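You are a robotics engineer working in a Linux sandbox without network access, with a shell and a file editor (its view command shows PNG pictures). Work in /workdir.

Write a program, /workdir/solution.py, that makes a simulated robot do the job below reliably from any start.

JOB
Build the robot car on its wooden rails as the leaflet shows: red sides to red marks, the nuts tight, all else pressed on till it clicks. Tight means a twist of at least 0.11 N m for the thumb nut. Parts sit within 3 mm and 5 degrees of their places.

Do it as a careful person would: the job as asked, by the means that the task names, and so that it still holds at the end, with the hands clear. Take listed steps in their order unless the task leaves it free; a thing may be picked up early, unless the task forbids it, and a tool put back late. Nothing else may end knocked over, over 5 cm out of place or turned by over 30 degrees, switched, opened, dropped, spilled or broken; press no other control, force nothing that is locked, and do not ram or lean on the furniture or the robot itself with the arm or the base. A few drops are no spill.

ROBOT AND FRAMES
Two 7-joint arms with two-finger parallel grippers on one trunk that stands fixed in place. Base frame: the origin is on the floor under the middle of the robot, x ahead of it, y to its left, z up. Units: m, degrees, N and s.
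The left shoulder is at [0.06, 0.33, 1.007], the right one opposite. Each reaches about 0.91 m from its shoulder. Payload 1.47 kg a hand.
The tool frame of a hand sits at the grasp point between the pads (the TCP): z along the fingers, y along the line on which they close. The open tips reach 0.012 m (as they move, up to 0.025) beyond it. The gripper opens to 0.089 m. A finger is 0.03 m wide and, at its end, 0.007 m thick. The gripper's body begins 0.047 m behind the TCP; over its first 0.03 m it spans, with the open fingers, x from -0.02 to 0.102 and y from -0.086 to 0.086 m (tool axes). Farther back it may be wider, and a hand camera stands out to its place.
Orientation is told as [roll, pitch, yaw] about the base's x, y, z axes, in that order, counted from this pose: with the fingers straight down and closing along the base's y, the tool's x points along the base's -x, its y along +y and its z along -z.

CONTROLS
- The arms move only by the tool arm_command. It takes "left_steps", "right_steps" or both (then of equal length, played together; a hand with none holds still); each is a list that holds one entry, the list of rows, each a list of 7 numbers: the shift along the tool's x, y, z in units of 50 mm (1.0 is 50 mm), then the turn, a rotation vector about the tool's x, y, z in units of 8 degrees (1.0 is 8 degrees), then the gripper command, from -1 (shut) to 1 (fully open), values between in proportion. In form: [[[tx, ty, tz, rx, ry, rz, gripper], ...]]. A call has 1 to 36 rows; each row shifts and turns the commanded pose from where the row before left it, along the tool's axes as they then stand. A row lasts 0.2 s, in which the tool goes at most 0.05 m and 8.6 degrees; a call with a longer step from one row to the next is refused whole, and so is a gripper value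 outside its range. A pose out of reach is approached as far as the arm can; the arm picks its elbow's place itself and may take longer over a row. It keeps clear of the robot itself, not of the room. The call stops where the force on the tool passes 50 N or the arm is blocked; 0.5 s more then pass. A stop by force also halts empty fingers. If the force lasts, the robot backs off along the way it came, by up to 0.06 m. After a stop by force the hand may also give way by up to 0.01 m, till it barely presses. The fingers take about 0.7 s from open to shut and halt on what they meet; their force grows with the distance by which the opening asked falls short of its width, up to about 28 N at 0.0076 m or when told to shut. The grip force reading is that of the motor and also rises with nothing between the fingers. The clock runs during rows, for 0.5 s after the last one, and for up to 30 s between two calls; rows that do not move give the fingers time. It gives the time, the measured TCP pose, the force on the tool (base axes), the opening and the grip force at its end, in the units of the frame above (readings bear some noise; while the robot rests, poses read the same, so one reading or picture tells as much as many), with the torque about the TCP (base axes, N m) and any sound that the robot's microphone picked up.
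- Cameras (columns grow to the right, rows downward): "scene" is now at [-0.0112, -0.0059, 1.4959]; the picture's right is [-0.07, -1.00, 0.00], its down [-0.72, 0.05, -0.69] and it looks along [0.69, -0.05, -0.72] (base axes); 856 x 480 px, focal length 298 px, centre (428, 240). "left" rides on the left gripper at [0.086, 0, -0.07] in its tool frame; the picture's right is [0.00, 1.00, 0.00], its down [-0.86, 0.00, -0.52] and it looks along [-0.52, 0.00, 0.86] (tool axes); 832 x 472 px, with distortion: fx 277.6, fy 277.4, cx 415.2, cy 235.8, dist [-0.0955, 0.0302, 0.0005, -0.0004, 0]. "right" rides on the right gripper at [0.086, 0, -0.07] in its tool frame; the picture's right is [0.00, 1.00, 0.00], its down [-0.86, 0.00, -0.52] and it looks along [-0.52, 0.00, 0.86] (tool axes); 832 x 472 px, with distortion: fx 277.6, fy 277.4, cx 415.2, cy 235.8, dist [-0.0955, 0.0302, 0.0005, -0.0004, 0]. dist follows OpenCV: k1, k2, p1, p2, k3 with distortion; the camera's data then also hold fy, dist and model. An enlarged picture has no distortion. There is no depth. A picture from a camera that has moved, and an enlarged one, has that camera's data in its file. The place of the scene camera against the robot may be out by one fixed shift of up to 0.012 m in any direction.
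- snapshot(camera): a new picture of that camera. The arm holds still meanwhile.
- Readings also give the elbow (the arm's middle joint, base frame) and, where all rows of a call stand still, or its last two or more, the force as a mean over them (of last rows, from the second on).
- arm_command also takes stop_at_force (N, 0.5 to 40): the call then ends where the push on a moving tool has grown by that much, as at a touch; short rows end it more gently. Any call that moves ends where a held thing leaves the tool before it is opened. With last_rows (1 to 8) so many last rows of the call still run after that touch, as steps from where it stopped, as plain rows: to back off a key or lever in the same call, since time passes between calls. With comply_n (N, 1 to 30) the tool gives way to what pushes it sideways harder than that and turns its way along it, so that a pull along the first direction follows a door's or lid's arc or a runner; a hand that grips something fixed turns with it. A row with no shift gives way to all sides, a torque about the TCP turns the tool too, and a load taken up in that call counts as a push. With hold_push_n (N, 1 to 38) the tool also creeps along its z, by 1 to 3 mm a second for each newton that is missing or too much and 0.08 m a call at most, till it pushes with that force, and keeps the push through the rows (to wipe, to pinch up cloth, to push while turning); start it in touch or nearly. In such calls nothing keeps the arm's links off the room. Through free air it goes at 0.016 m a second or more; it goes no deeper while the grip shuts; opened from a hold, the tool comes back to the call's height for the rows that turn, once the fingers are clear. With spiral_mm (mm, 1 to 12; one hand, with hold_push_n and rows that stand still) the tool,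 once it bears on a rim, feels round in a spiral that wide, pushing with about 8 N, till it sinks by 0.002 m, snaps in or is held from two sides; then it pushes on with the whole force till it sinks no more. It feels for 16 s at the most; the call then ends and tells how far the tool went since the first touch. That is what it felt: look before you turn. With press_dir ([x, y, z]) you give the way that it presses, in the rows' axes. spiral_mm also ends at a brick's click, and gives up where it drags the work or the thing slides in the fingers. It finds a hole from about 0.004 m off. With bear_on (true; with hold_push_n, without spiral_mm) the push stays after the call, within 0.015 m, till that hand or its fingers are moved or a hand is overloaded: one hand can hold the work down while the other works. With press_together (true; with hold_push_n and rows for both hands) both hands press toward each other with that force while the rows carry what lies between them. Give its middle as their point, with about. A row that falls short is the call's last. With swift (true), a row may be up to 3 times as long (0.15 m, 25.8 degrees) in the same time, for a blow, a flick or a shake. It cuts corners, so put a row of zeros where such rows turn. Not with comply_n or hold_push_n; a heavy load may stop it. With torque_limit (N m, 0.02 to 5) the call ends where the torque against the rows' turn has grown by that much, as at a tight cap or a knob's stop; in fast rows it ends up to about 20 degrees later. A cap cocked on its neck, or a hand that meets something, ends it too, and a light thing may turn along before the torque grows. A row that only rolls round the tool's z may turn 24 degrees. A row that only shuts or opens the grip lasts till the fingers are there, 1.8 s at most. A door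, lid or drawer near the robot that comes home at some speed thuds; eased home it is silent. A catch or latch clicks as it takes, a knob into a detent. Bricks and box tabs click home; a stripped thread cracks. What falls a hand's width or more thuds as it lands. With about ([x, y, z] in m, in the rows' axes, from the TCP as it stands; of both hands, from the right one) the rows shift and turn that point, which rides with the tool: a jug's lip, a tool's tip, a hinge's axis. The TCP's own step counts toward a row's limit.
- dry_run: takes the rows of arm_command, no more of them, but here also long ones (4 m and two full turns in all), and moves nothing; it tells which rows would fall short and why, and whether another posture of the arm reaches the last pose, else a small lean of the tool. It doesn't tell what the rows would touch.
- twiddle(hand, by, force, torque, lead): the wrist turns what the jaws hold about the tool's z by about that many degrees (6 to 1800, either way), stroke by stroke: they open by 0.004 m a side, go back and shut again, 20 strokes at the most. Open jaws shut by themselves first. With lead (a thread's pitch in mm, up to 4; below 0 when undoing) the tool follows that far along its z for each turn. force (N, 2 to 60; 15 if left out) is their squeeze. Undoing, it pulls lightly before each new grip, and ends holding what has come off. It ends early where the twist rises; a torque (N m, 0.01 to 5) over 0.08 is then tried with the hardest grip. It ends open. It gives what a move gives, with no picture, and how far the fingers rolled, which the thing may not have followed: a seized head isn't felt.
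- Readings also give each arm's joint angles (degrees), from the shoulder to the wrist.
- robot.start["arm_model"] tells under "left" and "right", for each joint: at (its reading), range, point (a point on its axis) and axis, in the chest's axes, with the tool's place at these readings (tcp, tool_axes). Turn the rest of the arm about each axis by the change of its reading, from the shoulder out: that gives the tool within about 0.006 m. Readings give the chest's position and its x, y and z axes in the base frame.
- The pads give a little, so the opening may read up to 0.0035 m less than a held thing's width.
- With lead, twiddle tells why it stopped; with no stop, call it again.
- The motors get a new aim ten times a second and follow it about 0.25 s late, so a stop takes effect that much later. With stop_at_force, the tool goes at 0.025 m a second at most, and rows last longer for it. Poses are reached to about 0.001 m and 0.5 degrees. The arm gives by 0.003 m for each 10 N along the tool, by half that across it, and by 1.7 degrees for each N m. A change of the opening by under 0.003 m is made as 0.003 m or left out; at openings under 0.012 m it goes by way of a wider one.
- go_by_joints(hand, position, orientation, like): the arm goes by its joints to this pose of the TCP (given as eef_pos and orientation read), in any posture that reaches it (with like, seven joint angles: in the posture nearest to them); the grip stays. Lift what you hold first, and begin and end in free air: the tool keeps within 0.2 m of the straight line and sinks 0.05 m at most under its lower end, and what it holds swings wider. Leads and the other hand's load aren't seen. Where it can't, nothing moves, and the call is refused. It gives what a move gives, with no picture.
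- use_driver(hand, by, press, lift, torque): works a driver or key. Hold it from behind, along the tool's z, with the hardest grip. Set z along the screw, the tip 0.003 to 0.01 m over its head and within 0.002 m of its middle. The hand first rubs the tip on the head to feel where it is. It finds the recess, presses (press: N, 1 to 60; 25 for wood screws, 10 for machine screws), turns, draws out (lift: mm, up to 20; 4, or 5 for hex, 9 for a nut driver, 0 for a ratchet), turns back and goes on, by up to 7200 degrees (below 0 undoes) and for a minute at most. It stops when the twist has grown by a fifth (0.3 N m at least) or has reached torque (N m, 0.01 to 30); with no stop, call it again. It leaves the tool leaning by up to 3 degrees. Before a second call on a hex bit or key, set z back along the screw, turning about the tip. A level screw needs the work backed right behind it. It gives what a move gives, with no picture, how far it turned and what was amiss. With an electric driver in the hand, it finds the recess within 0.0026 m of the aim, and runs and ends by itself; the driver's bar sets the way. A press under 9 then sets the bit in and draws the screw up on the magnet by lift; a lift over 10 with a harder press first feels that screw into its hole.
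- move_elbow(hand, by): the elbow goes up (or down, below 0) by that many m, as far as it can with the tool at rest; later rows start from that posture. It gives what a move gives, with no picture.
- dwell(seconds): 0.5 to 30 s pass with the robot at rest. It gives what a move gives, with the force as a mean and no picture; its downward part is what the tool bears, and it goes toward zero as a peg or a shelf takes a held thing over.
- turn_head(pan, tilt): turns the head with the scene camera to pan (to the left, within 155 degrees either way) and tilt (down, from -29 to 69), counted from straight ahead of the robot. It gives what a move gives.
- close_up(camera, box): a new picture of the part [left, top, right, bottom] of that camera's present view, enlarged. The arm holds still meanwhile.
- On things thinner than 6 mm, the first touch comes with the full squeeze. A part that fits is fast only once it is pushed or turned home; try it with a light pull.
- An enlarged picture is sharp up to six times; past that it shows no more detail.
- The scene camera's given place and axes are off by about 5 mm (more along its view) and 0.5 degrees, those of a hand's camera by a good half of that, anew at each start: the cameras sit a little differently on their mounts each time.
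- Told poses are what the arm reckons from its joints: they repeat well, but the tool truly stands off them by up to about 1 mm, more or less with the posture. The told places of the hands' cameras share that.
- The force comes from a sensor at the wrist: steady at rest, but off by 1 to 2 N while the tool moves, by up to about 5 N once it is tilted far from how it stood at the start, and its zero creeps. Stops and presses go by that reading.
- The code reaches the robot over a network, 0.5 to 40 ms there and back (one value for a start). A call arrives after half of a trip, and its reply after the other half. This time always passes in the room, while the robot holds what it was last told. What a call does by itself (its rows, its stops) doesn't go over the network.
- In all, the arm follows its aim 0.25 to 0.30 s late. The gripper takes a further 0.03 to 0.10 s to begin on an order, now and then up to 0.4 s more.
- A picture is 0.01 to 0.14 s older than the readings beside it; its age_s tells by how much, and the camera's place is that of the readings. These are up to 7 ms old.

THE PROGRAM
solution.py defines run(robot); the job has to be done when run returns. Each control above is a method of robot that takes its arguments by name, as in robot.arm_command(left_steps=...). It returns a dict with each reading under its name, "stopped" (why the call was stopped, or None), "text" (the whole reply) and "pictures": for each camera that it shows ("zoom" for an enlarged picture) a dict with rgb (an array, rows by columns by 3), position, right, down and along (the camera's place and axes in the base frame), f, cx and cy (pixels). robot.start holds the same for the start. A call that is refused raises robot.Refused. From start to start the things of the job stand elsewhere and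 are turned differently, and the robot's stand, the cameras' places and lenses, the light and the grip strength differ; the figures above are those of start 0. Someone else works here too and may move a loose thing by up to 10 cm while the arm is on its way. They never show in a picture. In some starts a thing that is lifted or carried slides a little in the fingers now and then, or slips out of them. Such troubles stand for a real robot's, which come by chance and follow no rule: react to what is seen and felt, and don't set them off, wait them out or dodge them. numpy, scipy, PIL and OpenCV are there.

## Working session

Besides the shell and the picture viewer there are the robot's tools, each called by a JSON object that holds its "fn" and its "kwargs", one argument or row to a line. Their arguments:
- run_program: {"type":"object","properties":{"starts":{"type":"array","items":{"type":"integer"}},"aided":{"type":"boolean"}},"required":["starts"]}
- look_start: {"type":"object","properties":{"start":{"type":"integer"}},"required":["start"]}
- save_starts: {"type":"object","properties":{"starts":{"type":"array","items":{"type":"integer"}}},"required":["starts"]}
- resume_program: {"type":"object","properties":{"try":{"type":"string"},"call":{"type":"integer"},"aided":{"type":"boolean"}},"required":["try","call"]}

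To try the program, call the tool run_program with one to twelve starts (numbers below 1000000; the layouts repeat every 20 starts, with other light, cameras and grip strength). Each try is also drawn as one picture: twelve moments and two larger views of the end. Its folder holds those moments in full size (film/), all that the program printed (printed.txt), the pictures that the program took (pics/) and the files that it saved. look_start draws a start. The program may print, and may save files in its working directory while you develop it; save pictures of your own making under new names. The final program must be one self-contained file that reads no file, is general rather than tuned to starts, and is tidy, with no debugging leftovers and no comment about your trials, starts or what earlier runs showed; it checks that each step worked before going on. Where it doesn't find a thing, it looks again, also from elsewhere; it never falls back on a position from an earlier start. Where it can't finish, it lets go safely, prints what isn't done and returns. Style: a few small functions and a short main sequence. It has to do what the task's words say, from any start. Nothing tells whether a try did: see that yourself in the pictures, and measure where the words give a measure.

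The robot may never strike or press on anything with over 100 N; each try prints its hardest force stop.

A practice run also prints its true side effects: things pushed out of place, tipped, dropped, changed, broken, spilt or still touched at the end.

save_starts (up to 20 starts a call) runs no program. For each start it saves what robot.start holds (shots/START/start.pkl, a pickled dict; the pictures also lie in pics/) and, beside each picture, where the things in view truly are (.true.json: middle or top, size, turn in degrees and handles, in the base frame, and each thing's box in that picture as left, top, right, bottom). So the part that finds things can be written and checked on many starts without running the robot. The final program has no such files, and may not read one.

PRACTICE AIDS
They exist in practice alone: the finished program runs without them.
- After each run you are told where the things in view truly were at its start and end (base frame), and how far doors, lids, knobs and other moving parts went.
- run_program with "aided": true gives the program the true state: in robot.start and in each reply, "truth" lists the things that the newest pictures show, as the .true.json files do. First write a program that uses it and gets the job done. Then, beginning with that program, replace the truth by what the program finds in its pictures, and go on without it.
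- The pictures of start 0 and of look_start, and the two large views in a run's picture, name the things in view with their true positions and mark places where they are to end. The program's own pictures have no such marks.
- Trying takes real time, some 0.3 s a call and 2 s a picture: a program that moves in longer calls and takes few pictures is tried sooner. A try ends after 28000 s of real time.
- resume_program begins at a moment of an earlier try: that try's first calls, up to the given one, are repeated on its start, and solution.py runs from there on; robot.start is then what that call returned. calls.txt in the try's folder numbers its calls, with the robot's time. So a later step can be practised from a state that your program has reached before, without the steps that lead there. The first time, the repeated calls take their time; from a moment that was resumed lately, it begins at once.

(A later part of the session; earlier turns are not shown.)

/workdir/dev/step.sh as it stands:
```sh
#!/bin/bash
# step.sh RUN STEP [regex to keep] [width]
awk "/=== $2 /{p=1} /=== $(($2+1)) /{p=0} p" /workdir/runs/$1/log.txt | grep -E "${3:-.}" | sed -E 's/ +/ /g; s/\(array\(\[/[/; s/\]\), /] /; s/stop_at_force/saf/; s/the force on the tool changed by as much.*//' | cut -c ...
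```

```bash
cd /workdir && sh dev/step.sh 041_start64 14 'find|inspect|plan|TROUBLE|look|gripped|car ' 180 | head -44; sh dev/step.sh 041_start64 1 'find|inspect|plan|TROUBLE|look|gripped' 180 | head -20; sh dev/step.sh 041_start62 14 'find|inspect|plan|TROUBLE|look|gripped' 180 | head
```

```text
[1211] find thumb nut 129 23 0.81[607. 232. 794.] 0.71[717. 234. 809.] 0.89[ 748. -372. 754.] 0.68[714. 220. 822.]
[1226] inspect 131 [0.41, 0.46, 0.55] [605.76 235.97 772.79] up +y tilt 28 z@-90 0.55
[1226] plan left 4.4 w 17.91 at (599,213,787 lean -36 yaw -95 roll -20) to [580. , 122.92] 'up +z tilt 0 x@-60') (562,113,774 lean 68 yaw 30 roll 0)
[1238] look 133 [0.02 1.19 0.5 ] 0.17
[1238] TROUBLE thumb nut the thumb nut has moved
[1243] car 134 0.54 [718.53 -58.21 782.63 0.06 -0.02 -0.57] 0.93
[1243] find thumb nut 136 16 0.81[807. 251. 784.] 0.76[800. 204. 799.] 0.77[799. 236. 802.] 0.75[604. 244. 759.]
[1260] inspect 138 [0.19, 0.4, 0.42] [823.44 258.29 761.63] up +y tilt 24 z@179 0.42
[1266] inspect 140 [0.18, 0.41, 0.44] [820.19 206.5 760.96] up -y tilt 19 z@-1 0.44
[1272] inspect 142 [0.19, 0.33, 0.38] [820.41 242.22 758.96] up -y tilt 14 z@-3 0.38
[1280] inspect 144 [0.4, 0.48, 0.52] [616.47 241.81 793.32] up -y tilt 34 z@-88 0.52
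[1287] find thumb nut 146 43 0.83[618. 164. 839.] 0.93[ 747. -372. 756.] 0.74[604. 234. 766.] 0.75[801. 203. 810.]
[1308] inspect 148 [0.41, 0.48, 0.53] [605.6 235.07 775.61] up +y tilt 41 z@-90 0.53
[1308] plan left 5.68 w 11.9 at (598,220,797 lean 45 yaw 0 roll -35) to [580. , 121.79] 'up -x tilt 0 z@-60') (577,120,786 lean 38 yaw 30 roll 0)
[1323] look 150 [ 0.54 -0.03 0.14] 0.54
[1326] gripped 0.0 11.9 21.7 [-0.2 0.2 -1.3] [0.12 0.3 0.32]
[1326] TROUBLE thumb nut the thumb nut is not in the fingers
[1329] car 151 0.54 [718.74 -57.96 782.47 0.06 -0.04 -0.55] 0.92
[1329] find thumb nut 153 17 0.80[611. 228. 826.] 0.76[818. 257. 761.] 0.87[ 748. -322. 756.] 0.85[ 748. -373. 754.]
[1347] inspect 155 [0.42, 0.51, 0.57] [616.71 241.33 792.95] up +x tilt 28 z@85 0.57
[1347] plan left 2.74 w 17.91 at (619,260,810 lean -27 yaw 85 roll -3) to [580. , 122.04] 'up +z tilt 0 x@-60') (564,113,773 lean 68 yaw 30 roll 0)
[1357] look 157 [ 0.46 3.07 -0.82] 0.1
[1357] TROUBLE thumb nut the thumb nut has moved
[1361] car 158 0.54 [718.74 -57.84 782.45 0.06 -0.04 -0.52] 0.93
[1361] find thumb nut 160 13 0.77[613. 230. 815.] 0.75[621. 239. 780.] 0.88[ 748. -322. 756.] 0.86[ 748. -372. 755.]
[1378] inspect 162 [0.4, 0.45, 0.54] [605.28 242.19 772.89] up -x tilt 14 z@-96 0.54
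[1378] plan left 4.52 w 17.91 at (591,223,785 lean -38 yaw -105 roll -36) to [580. , 122.16] 'up +z tilt 0 x@90') (560,122,773 lean 68 yaw -0 roll 0)
[1389] look 164 [ 1.63 -0.48 -0.15] 0.27
[1389] TROUBLE thumb nut the thumb nut has moved
[1393] car 165 0.52 [718.68 -57.97 782.52 0.05 -0.03 -0.52] 0.92
[1393] find thumb nut 167 17 0.80[618. 229. 819.] 0.91[ 748. -322. 755.] 0.74[607. 238. 794.] 0.88[ 748. -372. 754.]
[1410] inspect 169 [0.43, 0.43, 0.56] [617.68 241.1 793.8 ] up -x tilt 39 z@85 0.56
[1410] plan left 3.08 w 17.91 at (618,268,804 lean -37 yaw 86 roll 9) to [580. , 122.04] 'up +z tilt 0 x@0') (566,122,781 lean 60 yaw 0 roll 0)
[1422] look 171 [0. 0. 0.] 0.0
[1422] TROUBLE thumb nut the thumb nut has moved
[1426] car 172 0.53 [718.69 -57.93 782.47 0.06 -0.04 -0.53] 0.94
[1426] find thumb nut 174 15 0.79[612. 227. 832.] 0.91[ 748. -322. 755.] 0.88[ 748. -372. 754.] 0.74[803. 249. 793.]
[1443] inspect 176 [0.4, 0.49, 0.55] [605.24 242.61 771.5 ] up +y tilt 20 z@-96 0.55
[1443] plan left 4.3 w 17.91 at (604,216,782 lean -38 yaw -95 roll 3) to [580. , 122.08] 'up +z tilt 0 x@0') (562,122,778 lean 68 yaw 0 roll 0)
[1456] look 178 [ 0.38 -1.01 -0.48] 0.16
[1456] TROUBLE thumb nut the thumb nut has moved
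[1460] car 179 0.55 [718.79 -58.05 782.51 0.06 -0.02 -0.54] 0.92
[1460] find thumb nut 181 15 0.78[607. 235. 791.] 0.77[804. 235. 791.] 0.88[ 748. -322. 756.] 0.74[817. 231. 764.]
[1476] inspect 183 [0.42, 0.49, 0.52] [605.36 241.63 773.57] up -y tilt 32 z@-95 0.53
[72] find right motor 16 1 0.82[ 605. -200. 762.]
[78] inspect 18 [0.83, 0.84, 0.73] [ 606.53 -196.77 760.52] up +z tilt 0 x@-0 0.77
[78] plan right 0.0 w 19.0 at (606,-192,789 lean 25 yaw -0 roll 0) to seat (753,-92,823 lean 25 yaw -0 roll 0)
[85] look 20 [0. 0. 0.] 0.0
[85] TROUBLE right motor the right motor has moved
[88] find right motor 23 1 0.74[ 681. -143. 759.]
[98] inspect 25 [0.75, 0.73, 0.67] [ 680.67 -143.48 760.74] up +z tilt 0 x@-12 0.67
[98] plan right 3.13 w 19.0 at (690,-140,791 lean 0 yaw -12 roll 0) to [ 600. , -175.37] 'up +z tilt 0 x@0') (608,-170,791 lean 0 yaw 0 roll 0)
[121] look 27 [-0.04 0.41 0.09] 1.0
[124] gripped 18.9 19.0 28.0 [0.2 0.1 0.4] [-0.31 0.48 0.28]
[138] find right motor 29 1 1.03[ 600. -175. 759.]
[144] inspect 31 [0.82, 0.81, 0.7] [ 600.68 -175.08 760.54] up +z tilt 0 x@0 0.75
[144] plan right 0.55 w 19.0 at (600,-170,789 lean 25 yaw 0 roll 0) to seat (753,-92,822 lean 25 yaw -0 roll 0)
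[150] look 33 [-0.07 0.05 0.37] 1.0
[153] gripped 18.9 19.0 27.4 [-0.9 0.5 0.5] [ 0.56 -0.09 0.49]
[1208] find thumb nut 123 37 0.82[615. 228. 816.] 0.73[721. 244. 804.] 0.71[730. 210. 770.] 0.90[ 699. -370. 757.]
[1228] inspect 125 [0.43, 0.42, 0.55] [618.86 239.87 794.36] up -x tilt 17 z@90 0.55
[1228] plan left 2.84 w 17.91 at (619,261,808 lean -39 yaw 90 roll -2) to [580. , 64.61] 'up +z tilt 0 x@0') (566,65,778 lean 52 yaw 0 roll 0)
[1242] look 127 [0. 0. 0.] 0.0
[1242] TROUBLE thumb nut the thumb nut has moved
[1247] find thumb nut 130 33 0.91[ 698. -370. 758.] 0.71[800. 251. 806.] 0.84[ 748. -371. 756.] 0.65[795. 207. 816.]
[1271] inspect 132 [0.81, 0.78, 0.72] [ 698.57 -370.16 756.84] up +z tilt 0 x@111 0.73
[1271] plan right 0.01 w 18.5 at (695,-371,783 lean 32 yaw 6 roll 0) to seat (670,-11,855 lean 32 yaw -1 roll 0)
[1277] look 134 [-0.16 0.01 0.28] 0.94
[1280] gripped 18.8 18.5 27.3 [0.6 1.2 0.5] [0.4 0.1 0.54]
```

```bash
cd /workdir && ls -la src dev && wc -l src/*.py
```

```text
dev:
total 284
drwxr-xr-x 5 agent agent  4096 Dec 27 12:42 .
drwxr-xr-x 8 agent agent  4096 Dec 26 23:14 ..
-rw-r--r-- 1 agent agent  2472 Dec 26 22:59 ba.py
-rw-r--r-- 1 agent agent  3844 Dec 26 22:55 base.py
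-rw-r--r-- 1 agent agent  1532 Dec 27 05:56 bench.py
-rw-r--r-- 1 agent agent  2253 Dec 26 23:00 cam.py
-rw-r--r-- 1 agent agent 14605 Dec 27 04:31 cases.pkl
-rw-r--r-- 1 agent agent  2302 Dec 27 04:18 cases.py
-rw-r--r-- 1 agent agent  2299 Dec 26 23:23 colstat.py
-rw-r--r-- 1 agent agent   790 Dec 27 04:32 confuse.py
-rw-r--r-- 1 agent agent   634 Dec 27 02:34 dropmont.py
-rw-r--r-- 1 agent agent 46974 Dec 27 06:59 drops.pkl
-rw-r--r-- 1 agent agent  3442 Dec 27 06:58 drops.py
-rw-r--r-- 1 agent agent   798 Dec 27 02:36 dv.py
-rw-r--r-- 1 agent agent   433 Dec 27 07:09 ed.py
-rw-r--r-- 1 agent agent 15892 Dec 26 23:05 fit005.pkl
-rw-r--r-- 1 agent agent   576 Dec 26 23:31 go.py
-rw-r--r-- 1 agent agent   864 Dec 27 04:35 ins.py
-rw-r--r-- 1 agent agent   502 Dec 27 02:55 loadv.py
-rw-r--r-- 1 agent agent  8016 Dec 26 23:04 measure.py
-rw-r--r-- 1 agent agent   946 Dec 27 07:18 mix.py
-rw-r--r-- 1 agent agent  5291 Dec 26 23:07 models.py
-rw-r--r-- 1 agent agent   501 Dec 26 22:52 mont.py
-rw-r--r-- 1 agent agent   766 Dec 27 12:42 nuts.py
-rw-r--r-- 1 agent agent   704 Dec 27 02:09 shorts.py
drwxr-xr-x 2 agent agent  4096 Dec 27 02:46 src_024
drwxr-xr-x 2 agent agent  4096 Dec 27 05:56 src_030
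drwxr-xr-x 2 agent agent  4096 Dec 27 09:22 src_032
-rwxr-xr-x 1 agent agent   287 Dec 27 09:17 step.sh
-rw-r--r-- 1 agent agent   588 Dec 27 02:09 steps.py
-rw-r--r-- 1 agent agent  1225 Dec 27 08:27 summ.py
-rw-r--r-- 1 agent agent   675 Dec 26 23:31 t_car.py
-rw-r--r-- 1 agent agent  2092 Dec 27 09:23 t_case.py
-rw-r--r-- 1 agent agent   837 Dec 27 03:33 t_clutter.py
-rw-r--r-- 1 agent agent  1816 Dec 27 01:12 t_deck.py
-rw-r--r-- 1 agent agent  1874 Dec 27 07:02 t_drops.py
-rw-r--r-- 1 agent agent  1643 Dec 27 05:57 t_graph.py
-rw-r--r-- 1 agent agent  1879 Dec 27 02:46 t_hunt.py
-rw-r--r-- 1 agent agent   513 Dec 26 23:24 t_locate.py
-rw-r--r-- 1 agent agent   416 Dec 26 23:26 t_masks.py
-rw-r--r-- 1 agent agent   845 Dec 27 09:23 t_nominal.py
-rw-r--r-- 1 agent agent  1382 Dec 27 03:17 t_plan.py
-rw-r--r-- 1 agent agent  1396 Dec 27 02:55 t_survey.py
-rw-r--r-- 1 agent agent  1143 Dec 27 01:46 t_wheel.py
-rw-r--r-- 1 agent agent   775 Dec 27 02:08 vp.py
-rw-r--r-- 1 agent agent   893 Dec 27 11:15 x_bear.py
-rw-r--r-- 1 agent agent  1081 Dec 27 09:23 x_drop.py
-rw-r--r-- 1 agent agent   649 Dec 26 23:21 x_look.py
-rw-r--r-- 1 agent agent  2261 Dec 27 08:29 x_nut.py
-rw-r--r-- 1 agent agent  2083 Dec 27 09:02 x_nut2.py
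-rw-r--r-- 1 agent agent  1475 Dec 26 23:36 x_servo.py
-rw-r--r-- 1 agent agent    22 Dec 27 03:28 x_skip.py

src:
total 112
drwxr-xr-x 2 agent agent  4096 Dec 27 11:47 .
drwxr-xr-x 8 agent agent  4096 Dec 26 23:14 ..
-rw-r--r-- 1 agent agent  5433 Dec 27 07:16 dev.py
-rw-r--r-- 1 agent agent  1301 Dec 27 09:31 find.py
-rw-r--r-- 1 agent agent  6104 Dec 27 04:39 geom.py
-rw-r--r-- 1 agent agent  7290 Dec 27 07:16 hand.py
-rw-r--r-- 1 agent agent  8856 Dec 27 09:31 hunt.py
-rw-r--r-- 1 agent agent 26537 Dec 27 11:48 job.py
-rw-r--r-- 1 agent agent  7530 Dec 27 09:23 kit.py
-rw-r--r-- 1 agent agent 13334 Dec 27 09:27 plan.py
-rw-r--r-- 1 agent agent  9342 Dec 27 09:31 see.py
   85 src/dev.py
   22 src/find.py
  174 src/geom.py
  147 src/hand.py
  145 src/hunt.py
  498 src/job.py
  117 src/kit.py
  213 src/plan.py
  178 src/see.py
 1579 total
```

```bash
cd /workdir && cat src/job.py
```

```text
# ---------------------------------------------------------------- the job

CLEAR = 97  # this high over the mat, one passes over everything but the antenna on the car
CIRCLE = np.array([(np.cos(a), np.sin(a)) for a in np.arange(10) * np.pi / 4] + [(0, 0)] * 2)
VIEWPOINTS = (0, 0), (40, -80), (-30, 60)
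TIGHT = 0.125  # N m
DECK_SEAT = shift(17, 0, 36)
STEPS = ([(LEFT_MOTOR, shift(49.6, 35, 0)), (RIGHT_MOTOR, shift(49.6, -35, 0))]
         + [(STRAP, shift(39.1, 35 * s, 1)) for s in SIDES]
         + [(PACK, shift(-17, 0, 2)), (DRIVER, shift(-52, 0, 3.3)), (LIGHTS, shift(-84.2, 0, 2))]
         + [(SPACER, shift(x, y, 0)) for x, y in STUDS] + [(DECK, DECK_SEAT)]
         + [(NUT, shift(x, y, 39)) for x, y in STUDS]
         + [(RECEIVER, DECK_SEAT @ shift(-12, 0, 5)), (ANTENNA, DECK_SEAT @ shift(48, 0, 14))]
         + [(LEFT_WHEEL, shift(57.1, 68.5, 11.2)), (RIGHT_WHEEL, shift(57.1, -68.5, 11.2))])


class Job:
    def __init__(self, robot):
        readings = dict(robot.start)
        self.hands = [Hand(robot, name, readings) for name in ('left', 'right')]
        self.car, self.mat = None, None  # the chassis' pose and the mat's height
        self.frame = list(CHASSIS)  # the solids by which the car is measured
        self.built = []  # the other solids on it
        self.shell = shell(self.frame)
        self.views = []  # the latest lookouts over the mat
        self.first_views = {}  # those from before the present kind of part was handled

    @property
    def whole(self):
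        return self.frame + self.built, self.car

    def other(self, hand):
        return self.hands[hand is self.hands[0]]

    def add(self, kind, seat):
        (self.frame if kind is DECK else self.built).extend(solid.moved(seat) for solid in kind.solids)
        self.shell = shell(self.frame + self.built)

    # ---- getting about

    def safe_height(self, hand, poses):
        """A height at which the hand and its load clear everything at these poses."""
        poses = np.array([at_height(pose, 0) for pose in poses])
        low = hand_lowest(poses, hand.gap).min()
        height = self.mat + CLEAR - (min(low, hand.part.lowest(poses @ hand.held).min()) if hand.part else low)
        tall = place(self.car, self.shell[self.shell[:, 2] > CLEAR - RAILS - 3])
        while any((hand_gaps(lifted(pose, height), max(hand.gap, hand.opening), tall) < 6).any() for pose in poses):
            height += 8
        return height

    def travel(self, hand, pose, **options):
        """Go to a pose by way of a safe height."""
        height = self.safe_height(hand, [hand.aim, *hand.way([pose], 25, 15)])
        hand.go(*[at_height(end, max(height, end[2, 3])) for end in (hand.aim, pose)], pose, **options)

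    def park(self, hand, aside=(0, 0)):
        """Go to the lookout over this hand's side of the mat."""
        x, y, z = self.car[:3, 3] if self.car is not None else (700, 0, 790)
        pose = shift(x - 135 + aside[0], np.clip(y + (230 + aside[1]) * hand.side, -370, 370), z + 255) @ leaning(22)
        if np.linalg.norm(twist(inv(pose) @ hand.aim)) > 10:
            (self.travel(hand, pose, settle=1) if self.car is not None else hand.go(pose, settle=1))

    def survey(self, aside=(0, 0)):
        for hand in self.hands:
            self.park(hand, aside)
        self.views = [hand.look(hand.aim[:3, 3] + [122, -60 * hand.side, -290], 200) for hand in self.hands if not hand.part]
        for view in self.views:
            view.car = self.car

    def get_ready(self):
        for hand in self.hands:
            hand.go(shift(470, -100 + 260 * hand.side, 1050) @ leaning(0, 180))
        for hand in self.hands:
            hand.turn_round()
            self.park(hand)
            hand.calibrate()
            hand.grip(OPEN)
        self.find_car()
        hand = self.hands[1]
        self.travel(hand, self.car @ shift(-50, 0, 110) @ leaning(25), settle=2)
        view = hand.look(self.car[:3, 3], 100)
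        car, found = self.fit_car(view, self.car, [2, 2, 3, 0.05, 0.05, 0.5])
        DEV.log('car', view.n, twist(car), found)  # dev
        if found > 0.55:
            self.car, self.mat = level(car), car[2, 3] - RAILS

    # ---- finding things

    def fit_car(self, view, car, slack, others=(), axes=np.eye(4)):
        car = level(car if self.mat is None else at_height(car, self.mat + RAILS))
        return fit(view, self.frame, car, slack, [*view.hand, (self.built, car), *others], car @ axes, 50)

    def find_car(self):
        shape, first = Shape(self.frame + self.built), self.car is None
        for aside in VIEWPOINTS:
            self.survey(aside)
            rays = [rays for view in self.views for rays in patches(view, 'orange', 200, [])]
            if rays:
                floors = (650, 900) if first else [shape.lowest(self.car)] * 2
                turns = chance_turns(3000, [np.eye(4)])
                score, car = shape.hunt(self.views, np.vstack(rays), turns[angle(turns, turn()) < 60], floors, [20, 20, 20, 0, 0, 8])
                car, found = max((self.fit_car(view, car, [2, 2, 2 if first else 0.3, 0.05, 0.05, 1])
                                  for view in self.views), key=lambda pair: pair[1])
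                DEV.log('car', self.views[0].n, score, twist(car), found)  # dev
                if score > 0.25 and found > 0.55:
                    self.car, self.mat = level(car), car[2, 3] - RAILS if first else self.mat
                    return
        raise Trouble('the car is not to be seen')

    def is_loose(self, kind, pose):
        core = place(inv(self.car) @ pose, kind.solids[0].middle)
        return not any(solid.holds(core) for solid in [UNDERNEATH, *self.built])

    def candidates(self, kind, expected, fallen, anywhere):
        """What the lookouts show that may be such a part, the likeliest first. Unless it may lie
        anyhow anywhere, it lies as laid out or else where the lookouts have changed."""
        def doubt(find):
            away, turned = kind.apart(find.pose, expected), angle(find.pose @ kind.alike, expected).min()
            return min(away / (400 if fallen else 1500), 0.3) + turned / 1500 - find.score

        least, finds = max(40, np.prod(np.sort(kind.size)[:2]) / 6), []
        self.first_views = {kind: self.first_views.get(kind, self.views)}
        for view, earlier in zip(self.views, self.first_views[kind]):
            table = view.cover([([TABLE], self.car)])
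            for rays in patches(view, kind.colour, least, [self.whole], table if anywhere else table & changes(view, earlier)):
                find = guess([view], kind, rays, self.mat, ANY_HEIGHT)
                finds.append(find._replace(score=find.score + 0.25 * fallen))
            if not anywhere:
                finds += [guess([view], kind, rays, self.mat, None) for rays in patches(view, kind.colour, least, [self.whole], table)]
        finds = sorted((find for find in finds if find.likeness > 0.4 * kind.par and self.is_loose(kind, find.pose)), key=doubt)
        middles = np.array([place(find.pose, kind.centre)[:2] for find in finds])
        finds = [find for k, find in enumerate(finds) if (np.linalg.norm(middles[:k] - middles[k], axis=1) > 12).all()]
        DEV.log('find', kind.name, self.views[0].n, len(finds), 'any' * anywhere, *[f'{f.score:.2f}{place(f.pose, kind.centre).round()}' for f in finds[:4]])  # dev
        return finds[:4]

    def viewpoints(self, hand, kind, pose):
        """Two poses over a part from which the car hides it least."""
        middle, corners, options = place(pose, kind.centre), place(pose, DICE.choice(kind.hull, 40)), []
        for back, aside in (70, 40), (30, -40), (30, 40), (70, -40), (60, 95), (60, -95), (0, 0), (130, 0):
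            stands = [shift(middle[0] - back - 3 * more, np.clip(middle[1] + aside * hand.side, -400, 400), 0)
                      @ leaning(26 + more) for more in (0, 8, 16, 24)]
            stands = np.array([lifted(stand, self.safe_height(hand, [stand]) + 15) for stand in stands])
            stand = stands[np.argmax(strain(hand, lifted(stands, -70), OPEN, 0) < np.inf)]
            eye = place(stand, MOUNT[:3, 3])
            hidden = first_hit([self.whole], eye, unit(corners - eye))[0] < np.linalg.norm(corners - eye, axis=1) - 5
            options.append((hidden.mean() + 0.03 * len(options), stand))
        return [stand for _, stand in sorted(options, key=lambda option: option[0])[:2]]

    def pictures(self, kind, pose):
        """Two pictures from over a part."""
        middle, views = place(pose, kind.centre), []
        hand = self.hands[int(middle[1] < self.car[1, 3])]
        self.park(self.other(hand))
        hand.opening = OPEN
        for stand in self.viewpoints(hand, kind, pose):
            self.travel(hand, stand, settle=2)
            views.append(hand.look(middle, kind.size.max() / 2 + 30))
        return views

    def inspect(self, kind, find):
        views = self.pictures(kind, find.pose)
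        find = identify(views, kind, find, self.mat)
        DEV.log(' inspect', views[0].n, DEV.guess, place(find.pose, kind.centre), DEV.lie(find.pose), find.likeness); [DEV.drawn(v, find.shape, find.pose) for v in views]  # dev
        return find._replace(pose=lifted(find.pose, max(0, self.mat - find.shape.lowest(find.pose))))

    def find_in_place(self, kind, seat):
        """The part, if it has fallen into its place; a nut stays on the start of the thread."""
        views = self.pictures(kind, self.car @ seat)
        poses = [self.seen_in_place(view, kind, seat, 6 * (kind is NUT)) for view in views]
        if all(pose is not None for pose in poses):
            return Find(1, 1, poses[-1], kind, views)

    def find(self, kind, expected, fallen):
        """Look for a loose part of this kind, from ever new viewpoints and asking ever less."""
        for aside, share in zip(VIEWPOINTS, (0.76, 0.7, 0.64)):
            self.survey(aside)
            for anywhere in (False, True)[:1 + any(aside)]:
                for find in self.candidates(kind, expected, fallen, anywhere):
                    with contextlib.suppress(Trouble):
                        find = self.inspect(kind, find)
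                        bonus = 0.13 * fallen * np.exp(-(kind.apart(find.pose, expected) / 45) ** 2)
                        if find.likeness > (share - bonus) * kind.par and self.is_loose(kind, find.pose):
                            return find
        raise Trouble(f'no {kind.name} is to be seen')

    # ---- handling

    def pick(self, kind, shape, move):
        _, hand, pose, grasp, width, _ = move
        across = (pose @ grasp)[:3, 1]
        up = unit(UP - across * across[2])
        hand.opening = min(width + GAPE, OPEN)
        self.travel(hand, shift(*30 * up) @ pose @ grasp, stride=30, settle=2)
        middle = place(pose, kind.centre)
        view = hand.look(middle, kind.size.max() / 2 + 14)
        others = [*view.hand, self.whole]
        if len(visible_edges(view, shape.solids, pose, others)[0]) > 20:
            pose, found = fit(view, shape.solids, pose, [1.2, 1.2, 0.5, 0.1, 0.1, 1], others, shift(*middle))
            DEV.log('  look', view.n, place(pose, kind.centre) - middle, found)  # dev
            if found < 0.45:
                raise Trouble(f'the {kind.name} has moved')
        goal = pose @ grasp
        hand.move(shift(*25 * up) @ goal, goal, stride=5, settle=1, stop_at_force=6)
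        if np.linalg.norm((hand.aim - goal)[:3, 3]) > 3:
            raise Trouble(f'something is in the way to the {kind.name}')
        hand.grip(max(0, width - 12))
        DEV.log('  gripped', hand.gap, width, hand.read('grip_force'), hand.read('wrist_force'), (hand.pose - goal)[:3, 3])  # dev
        if abs(hand.gap - width) > 3.5:
            raise Trouble(f'the {kind.name} is not in the fingers')
        hand.part, hand.held = kind, inv(hand.aim) @ pose

    def lift(self, hand):
        if hand.move(lifted(hand.aim, 16), stride=5, stop_at_force=12)['stopped']:
            self.let_go(hand, UP)
            raise Trouble('the part is stuck')

    def put_down(self, hand, pose):
        """Lower the held part to this pose, or till it touches, and leave it there."""
        self.travel(hand, lifted(pose, 14) @ inv(hand.held), stride=25, settle=2)
        self.sight_part(hand, hand.look(place(hand.aim @ hand.held, hand.part.centre), hand.part.size.max() / 2 + 14))
        goal = pose @ inv(hand.held)
        hand.move(lifted(goal, 8), lifted(goal, -2), stride=2, settle=1, stop_at_force=2.5)
        DEV.log('  down', (hand.pose - goal)[:3, 3], hand.read('wrist_force'))  # dev
        self.let_go(hand, UP)

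    def sight_part(self, hand, view, slack=2):
        """Measure how the part sits in the fingers."""
        kind, pads = hand.part, view.tool @ shift(z=tip_reach(hand.gap) - 5)
        if not hand.holding:
            raise Trouble(f'the {kind.name} is gone from the fingers')
        pose, found = None, -1
        for slack in np.array([0.7, 0.25, 0.7, 0.3, 1.5, 0.4]) * slack, (4, 1, 4, 1, 9, 1.5), (4, 1.5, 4, 5, 9, 5):
            if found < 0.82:
                again = fit(view, kind.solids, view.tool @ hand.held, slack, [*view.hand, self.whole], pads)
                DEV.log('  slid', view.n, twist(inv(pads) @ again[0] @ inv(view.tool @ hand.held) @ pads), again[1])  # dev
                pose, found = again if again[1] > found + 0.08 else (pose, found)
        if found > 0.62:
            hand.held = inv(view.tool) @ pose
        return found > 0.62

    def sight(self, hand, seat, slack, aside=(0, 0)):
        """Measure the held part and the car in one picture; tells whether the car was seen."""
        kind = hand.part
        ends = place(hand.aim @ hand.held, kind.centre), place(self.car @ seat, kind.centre)
        view = hand.look(np.mean(ends, axis=0), max(30, kind.size[0] / 2) + 10 + np.linalg.norm(aside) / 2)
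        if not self.sight_part(hand, view, slack):
            raise Trouble(f'the {kind.name} does not sit in the fingers as it should')
        pose = view.tool @ hand.held
        car, found = self.fit_car(view, self.car, [slack, slack, 0.7, 0.1, 0.1, 0.3], [(kind.solids, pose)], seat)
        DEV.log('  sight', view.n, 'car', twist(car), found, DEV.count, 'off', twist(inv(car @ seat) @ pose))  # dev
        if found > 0.55:
            self.car = car
        return found > 0.55

    def goal(self, hand, seat, short=0.0, aside=(0, 0)):
        """The hand's pose that holds the part so far short of its seat."""
        back = hand.part.back
        return self.car @ seat @ shift(*back * short + aside @ np.eye(3)[abs(back) < 0.5]) @ inv(hand.held)

    def short(self, hand, seat):
        """How far the held part stands from its seat."""
        DEV.log('  short', twist(inv(self.car @ seat) @ hand.pose @ hand.held)[:3])  # dev
        return twist(inv(self.car @ seat) @ hand.pose @ hand.held)[:3] @ hand.part.back

    def line_up(self, hand, seat):
        """Bring the held part just before its first touch with the car."""
        kind = hand.part
        for aside in kind.peek + np.array([(0, 0), (-35, -35), (-35, 70)]):
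            near = self.goal(hand, seat, kind.depth + 3, aside)
            rise = max(self.safe_height(hand, [near]) - near[2, 3], 8)
            if DEV.carry: DEV.carry(self, hand, lifted(near, rise), near)  # dev
            self.travel(hand, lifted(near, rise), stride=25, settle=2)
            if self.sight(hand, seat, 2, aside):
                near = self.goal(hand, seat, kind.depth + 3)
                hand.go(lifted(near, rise), near, stride=10, settle=2)
                return any(kind.peek) or self.sight(hand, seat, 1)
            self.find_car()
        raise Trouble(f'the place of the {kind.name} is not to be seen')

    def draw_back(self, hand, seat):
        hand.move(self.goal(hand, seat, hand.part.depth + 4), stride=3, settle=2, stop_at_force=15)

    def enter(self, hand, seat):
        """Start the part in its place. Where it lands on the rim, circle under a light push."""
        kind, way = hand.part, -self.car[:3, :3] @ hand.part.back
        hand.go(self.goal(hand, seat, kind.depth + 2), stride=3)
        hand.move(self.goal(hand, seat, kind.started - 1.6), stride=0.8, settle=1, stop_at_force=2.5)
        for radius in 0.6, 1.2, 1.8, 2.4, None:
            short = self.short(hand, seat)
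            if short < kind.started:
                return True
            if radius:
                hand.press(way, 8 if kind.clicks else 3.5, [self.goal(hand, seat, short, radius * aside) for aside in CIRCLE])
        self.draw_back(hand, seat)
        return False

    def press_home(self, hand, seat):
        kind, forces = hand.part, [14, 22, 28, 35]
        if not kind.back[2]:
            forces.pop()
            with contextlib.suppress(Trouble):
                self.hold_down(self.other(hand))
        hand.move(self.goal(hand, seat, -1), stride=1, stop_at_force=4)
        while forces and not hand.clicks and self.short(hand, seat) > -5:
            hand.press(-self.car[:3, :3] @ kind.back, forces.pop(0))
        self.short(hand, seat)  # dev
        if not hand.clicks:
            self.draw_back(hand, seat)
            raise Trouble(f'the {kind.name} does not click')

    def lower(self, hand, seat):
        for _ in range(3):
            left = self.short(hand, seat)
            if left > 3:
                hand.move(lifted(hand.aim, 2 - left), stride=4, stop_at_force=6)
        hand.move(lifted(hand.aim, -3.5), stride=1, stop_at_force=4)

    def stroke(self, hand, arc, calls, opening=0):
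        """Swing back with open fingers, grip the nut and turn it along the arc; gives the twist after each call."""
        hand.grip(NUT.width + 8)
        hand.play(hand.way(arc[::-4], swing=17) + [arc[0]] * 2, swift=True)
        hand.aim = hand.pose
        hand.play([arc[0]] * 2, [hand.opening, opening])
        hand.opening = opening
        if abs(hand.gap - max(NUT.width, opening)) > 2.5:
            raise Trouble('the thumb nut is not between the fingers')
        twists = []
        for rows in calls:
            hand.play(rows)
            twists.append(hand.read('wrist_torque')[2])
        DEV.log('  stroke', np.array(twists), hand.read('wrist_force'), hand.gap, (hand.pose - hand.aim)[:3, 3])  # dev
        return np.array(twists)

    def tightness(self, hand, arc):
        """The twist that the nut resists: read in short steps, less what the same steps read with open fingers."""
        calls = [arc[2:-10:2]] + [[pose] for pose in arc[-10:]]
        twists = self.stroke(hand, arc, calls) - self.stroke(hand, arc, calls, NUT.width + 8)
        DEV.log('  tightness', twists, np.sort(twists)[-3:].mean())  # dev
        return np.sort(twists)[-3:].mean()

    def screw(self, hand, seat):
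        """Run a nut down in strokes about its stud till it is tight. Some slow ones, in which the pads slip, make sure."""
        stud = self.car @ seat @ shift(z=1.2)
        ahead = np.degrees(np.arctan2(*(stud[:3, 3] - hand.shoulder)[1::-1])) - heading(stud)
        hand.part = None
        for half, grasp in itertools.product(range(64, 15, -8), NUT.grasps[:2]):
            arc = [stud @ turn(z=ahead - yaw) @ grasp for yaw in range(-half, half + 1, 4)]
            if hand.reaches(arc[::4]):
                break
        arc, twists = arc[2:-2], []
        DEV.log('  screw', ahead, half, DEV.tool(arc[len(arc) // 2]))  # dev
        hand.grip(NUT.width + 8)
        hand.go(arc[len(arc) // 2])
        for turns in np.arange(0, 9, len(arc) / 90):
            twists.extend(self.stroke(hand, arc, [arc[2::2]]))
            if (twists[-1] - np.median(twists) > 0.05 or turns > 7) and self.tightness(hand, arc) > TIGHT:
                break
        else:
            print('A thumb nut does not get as tight as it should.')
        for _ in range(3):
            self.stroke(hand, arc, [arc[1:]])

    def hold_down(self, hand):
        """Bear on the deck with the finger tips, so that a push from the side doesn't shift the car."""
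        pose = self.car @ shift(5, 34 * hand.side, 41) @ turn(x=-10 * hand.side) @ sideways(hand.side) @ shift(z=-tip_reach(0))
        hand.grip(0)
        self.travel(hand, lifted(pose, 12))
        hand.move(lifted(pose, -3), stride=2, stop_at_force=4)
        inward = unit((hand.shoulder - pose[:3, 3]) * [1, 1, 0])  # pushing straight down, the arm would skid outward
        for force in 5, 10:
            hand.press(0.25 * inward - UP, force, bear_on=True)

    def let_go(self, hand, back):
        """Ease the push, open, and draw back the way that the part came."""
        hand.part = None
        hand.move(shift(*back * np.clip(hand.read('wrist_force') @ back / 5, 0, 4)) @ hand.aim)
        hand.grip(hand.gap + 7)
        clear = shift(*15 * back) @ hand.aim
        hand.move(clear, lifted(clear, 35), stride=12, settle=2)

    def sits(self, kind, pose, seat, short=0.0):
        """Whether the part is in its place, or at most so far short of it."""
        off = inv(self.car @ seat) @ pose @ kind.alike
        miss = off[:, :3, 3] - np.clip(off[:, :3, 3] @ kind.back, 0, short)[:, None] * kind.back
        return ((np.linalg.norm(miss, axis=1) < 2.7) & (angle(off, turn()) < (4 if len(off) < 3 else 8.5))).any()

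    def seen_in_place(self, view, kind, seat, short=0.0):
        """The part's pose, if the picture shows it in its place or at most so far short of it."""
        car, seen = self.fit_car(view, self.car, [1, 1, 0.7, 0.1, 0.1, 0.3], [(kind.solids, self.car @ seat)], seat)
        self.car = car if seen > 0.55 else self.car
        pose, found = fit(view, kind.solids, lifted(self.car @ seat, short / 2), [0.7, 0.7, 1.5 + short / 6, 1, 1, 1],
                          [*view.hand, self.whole])
        DEV.log('  check', view.n, twist(inv(self.car @ seat) @ pose), found, 'car', twist(car), seen)  # dev
        if found > 0.55 and self.sits(kind, pose, seat, short):
            return pose

    def check(self, hand, kind, seat):
        view = hand.look(place(self.car @ seat, kind.centre), max(45, kind.size[0] / 2 + 10))
        if self.seen_in_place(view, kind, seat) is None:
            raise Trouble(f'the {kind.name} does not sit in its place')

    def fit_on(self, hand, seat):
        kind, hand.clicks = hand.part, 0
        entered = self.sits(kind, hand.aim @ hand.held, seat, kind.started)
        for _ in range(3):
            if not entered:
                self.lift(hand)
                self.line_up(hand, seat)
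                entered = self.enter(hand, seat)
        if not entered:
            raise Trouble(f'the {kind.name} does not go in')
        (self.press_home if kind.clicks else self.lower)(hand, seat)
        if DEV.skip_screw and kind is NUT: return self.let_go(hand, UP)  # dev
        if kind is NUT:
            self.screw(hand, seat)
        self.let_go(hand, self.car[:3, :3] @ kind.back)
        if not kind.clicks:
            self.check(hand, kind, seat)

    def clear_up(self, hand):
        """After a mishap, put back what the hand still holds, and let go."""
        if hand.part and hand.holding:
            with contextlib.suppress(Trouble):
                self.put_down(hand, hand.refuge)
        if hand.part or hand.holding:
            self.let_go(hand, UP)

    def recover(self):
        """Empty the hands, and look where the car is now."""
        for _ in range(3):
            with contextlib.suppress(Trouble):
                for hand in self.hands:
                    self.clear_up(hand)
                return self.find_car()
        raise Trouble('the car is not to be seen')

    def plan(self, kind, find, seat, failed, attempt):
        """The best move for this part that an arm can make, and whether it leads to the seat."""
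        points = clutter(self.views + find.views, [self.whole, (find.shape.solids, find.pose)], self.car)
        planner = Planner(kind, find.pose, self.car @ seat, self.mat, place(self.car, self.shell), points, failed)
        for move in planner.choices(self.hands, 0.7 * attempt):
            hand, start, end = move.hand, move.pose @ move.grasp, move.goal @ move.grasp
            DEV.move(kind, move, planner.seat)  # dev
            self.park(self.other(hand))
            if hand.reaches(hand.way([lifted(start, 70), start, lifted(start, 70), lifted(end, 60), end], 150, 30)):
                hand.refuge = planner.refuge(move)
                return move, move.goal is planner.seat
        raise Trouble(f'there is no way to take the {kind.name}')

    def do(self, kind, seat):
        """Fetch a part and fit it, however it lies and whatever befalls it on the way."""
        expected, fallen, failed = self.car @ shift(y=150 * np.sign(seat[1, 3])) @ seat, False, []
        for attempt in range(16):
            if attempt >= DEV.attempts: break  # dev
            nearby = not kind.clicks and kind.apart(expected, self.car @ seat) < 30
            find = nearby and self.find_in_place(kind, seat) or self.find(kind, expected, fallen)
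            if not kind.clicks and kind is not NUT and self.sits(kind, find.pose, seat):
                return self.add(kind, seat)
            try:
                move, direct = self.plan(kind, find, seat, failed, attempt)
                failed.append(move.pose @ move.grasp)
                self.pick(kind, find.shape, move)
                failed.pop()
                fallen = True
                if direct:
                    expected = move.goal
                    self.fit_on(move.hand, seat)
                    return self.add(kind, seat)
                self.lift(move.hand)
                self.put_down(move.hand, move.goal)
                expected = move.goal
            except Trouble as trouble:
                DEV.log('TROUBLE', kind.name, trouble)  # dev
                for hand in self.hands:
                    if hand.part:
                        expected = hand.refuge if hand.holding else hand.pose @ hand.held
                self.recover()
        raise Trouble('too many attempts')

    def stand_clear(self):
        for hand in self.hands:
            with contextlib.suppress(Trouble):
                self.clear_up(hand)
                self.park(hand)


def run(robot):
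    job, steps = Job(robot), list(STEPS)
    try:
        job.get_ready()
        while steps:
            job.do(*steps[0])
            del steps[0]
    except (Trouble, robot.Refused) as trouble:
        print(f'Stopped: {trouble}. Not fitted: {", ".join(kind.name for kind, _ in steps)}.')
    job.stand_clear()
```

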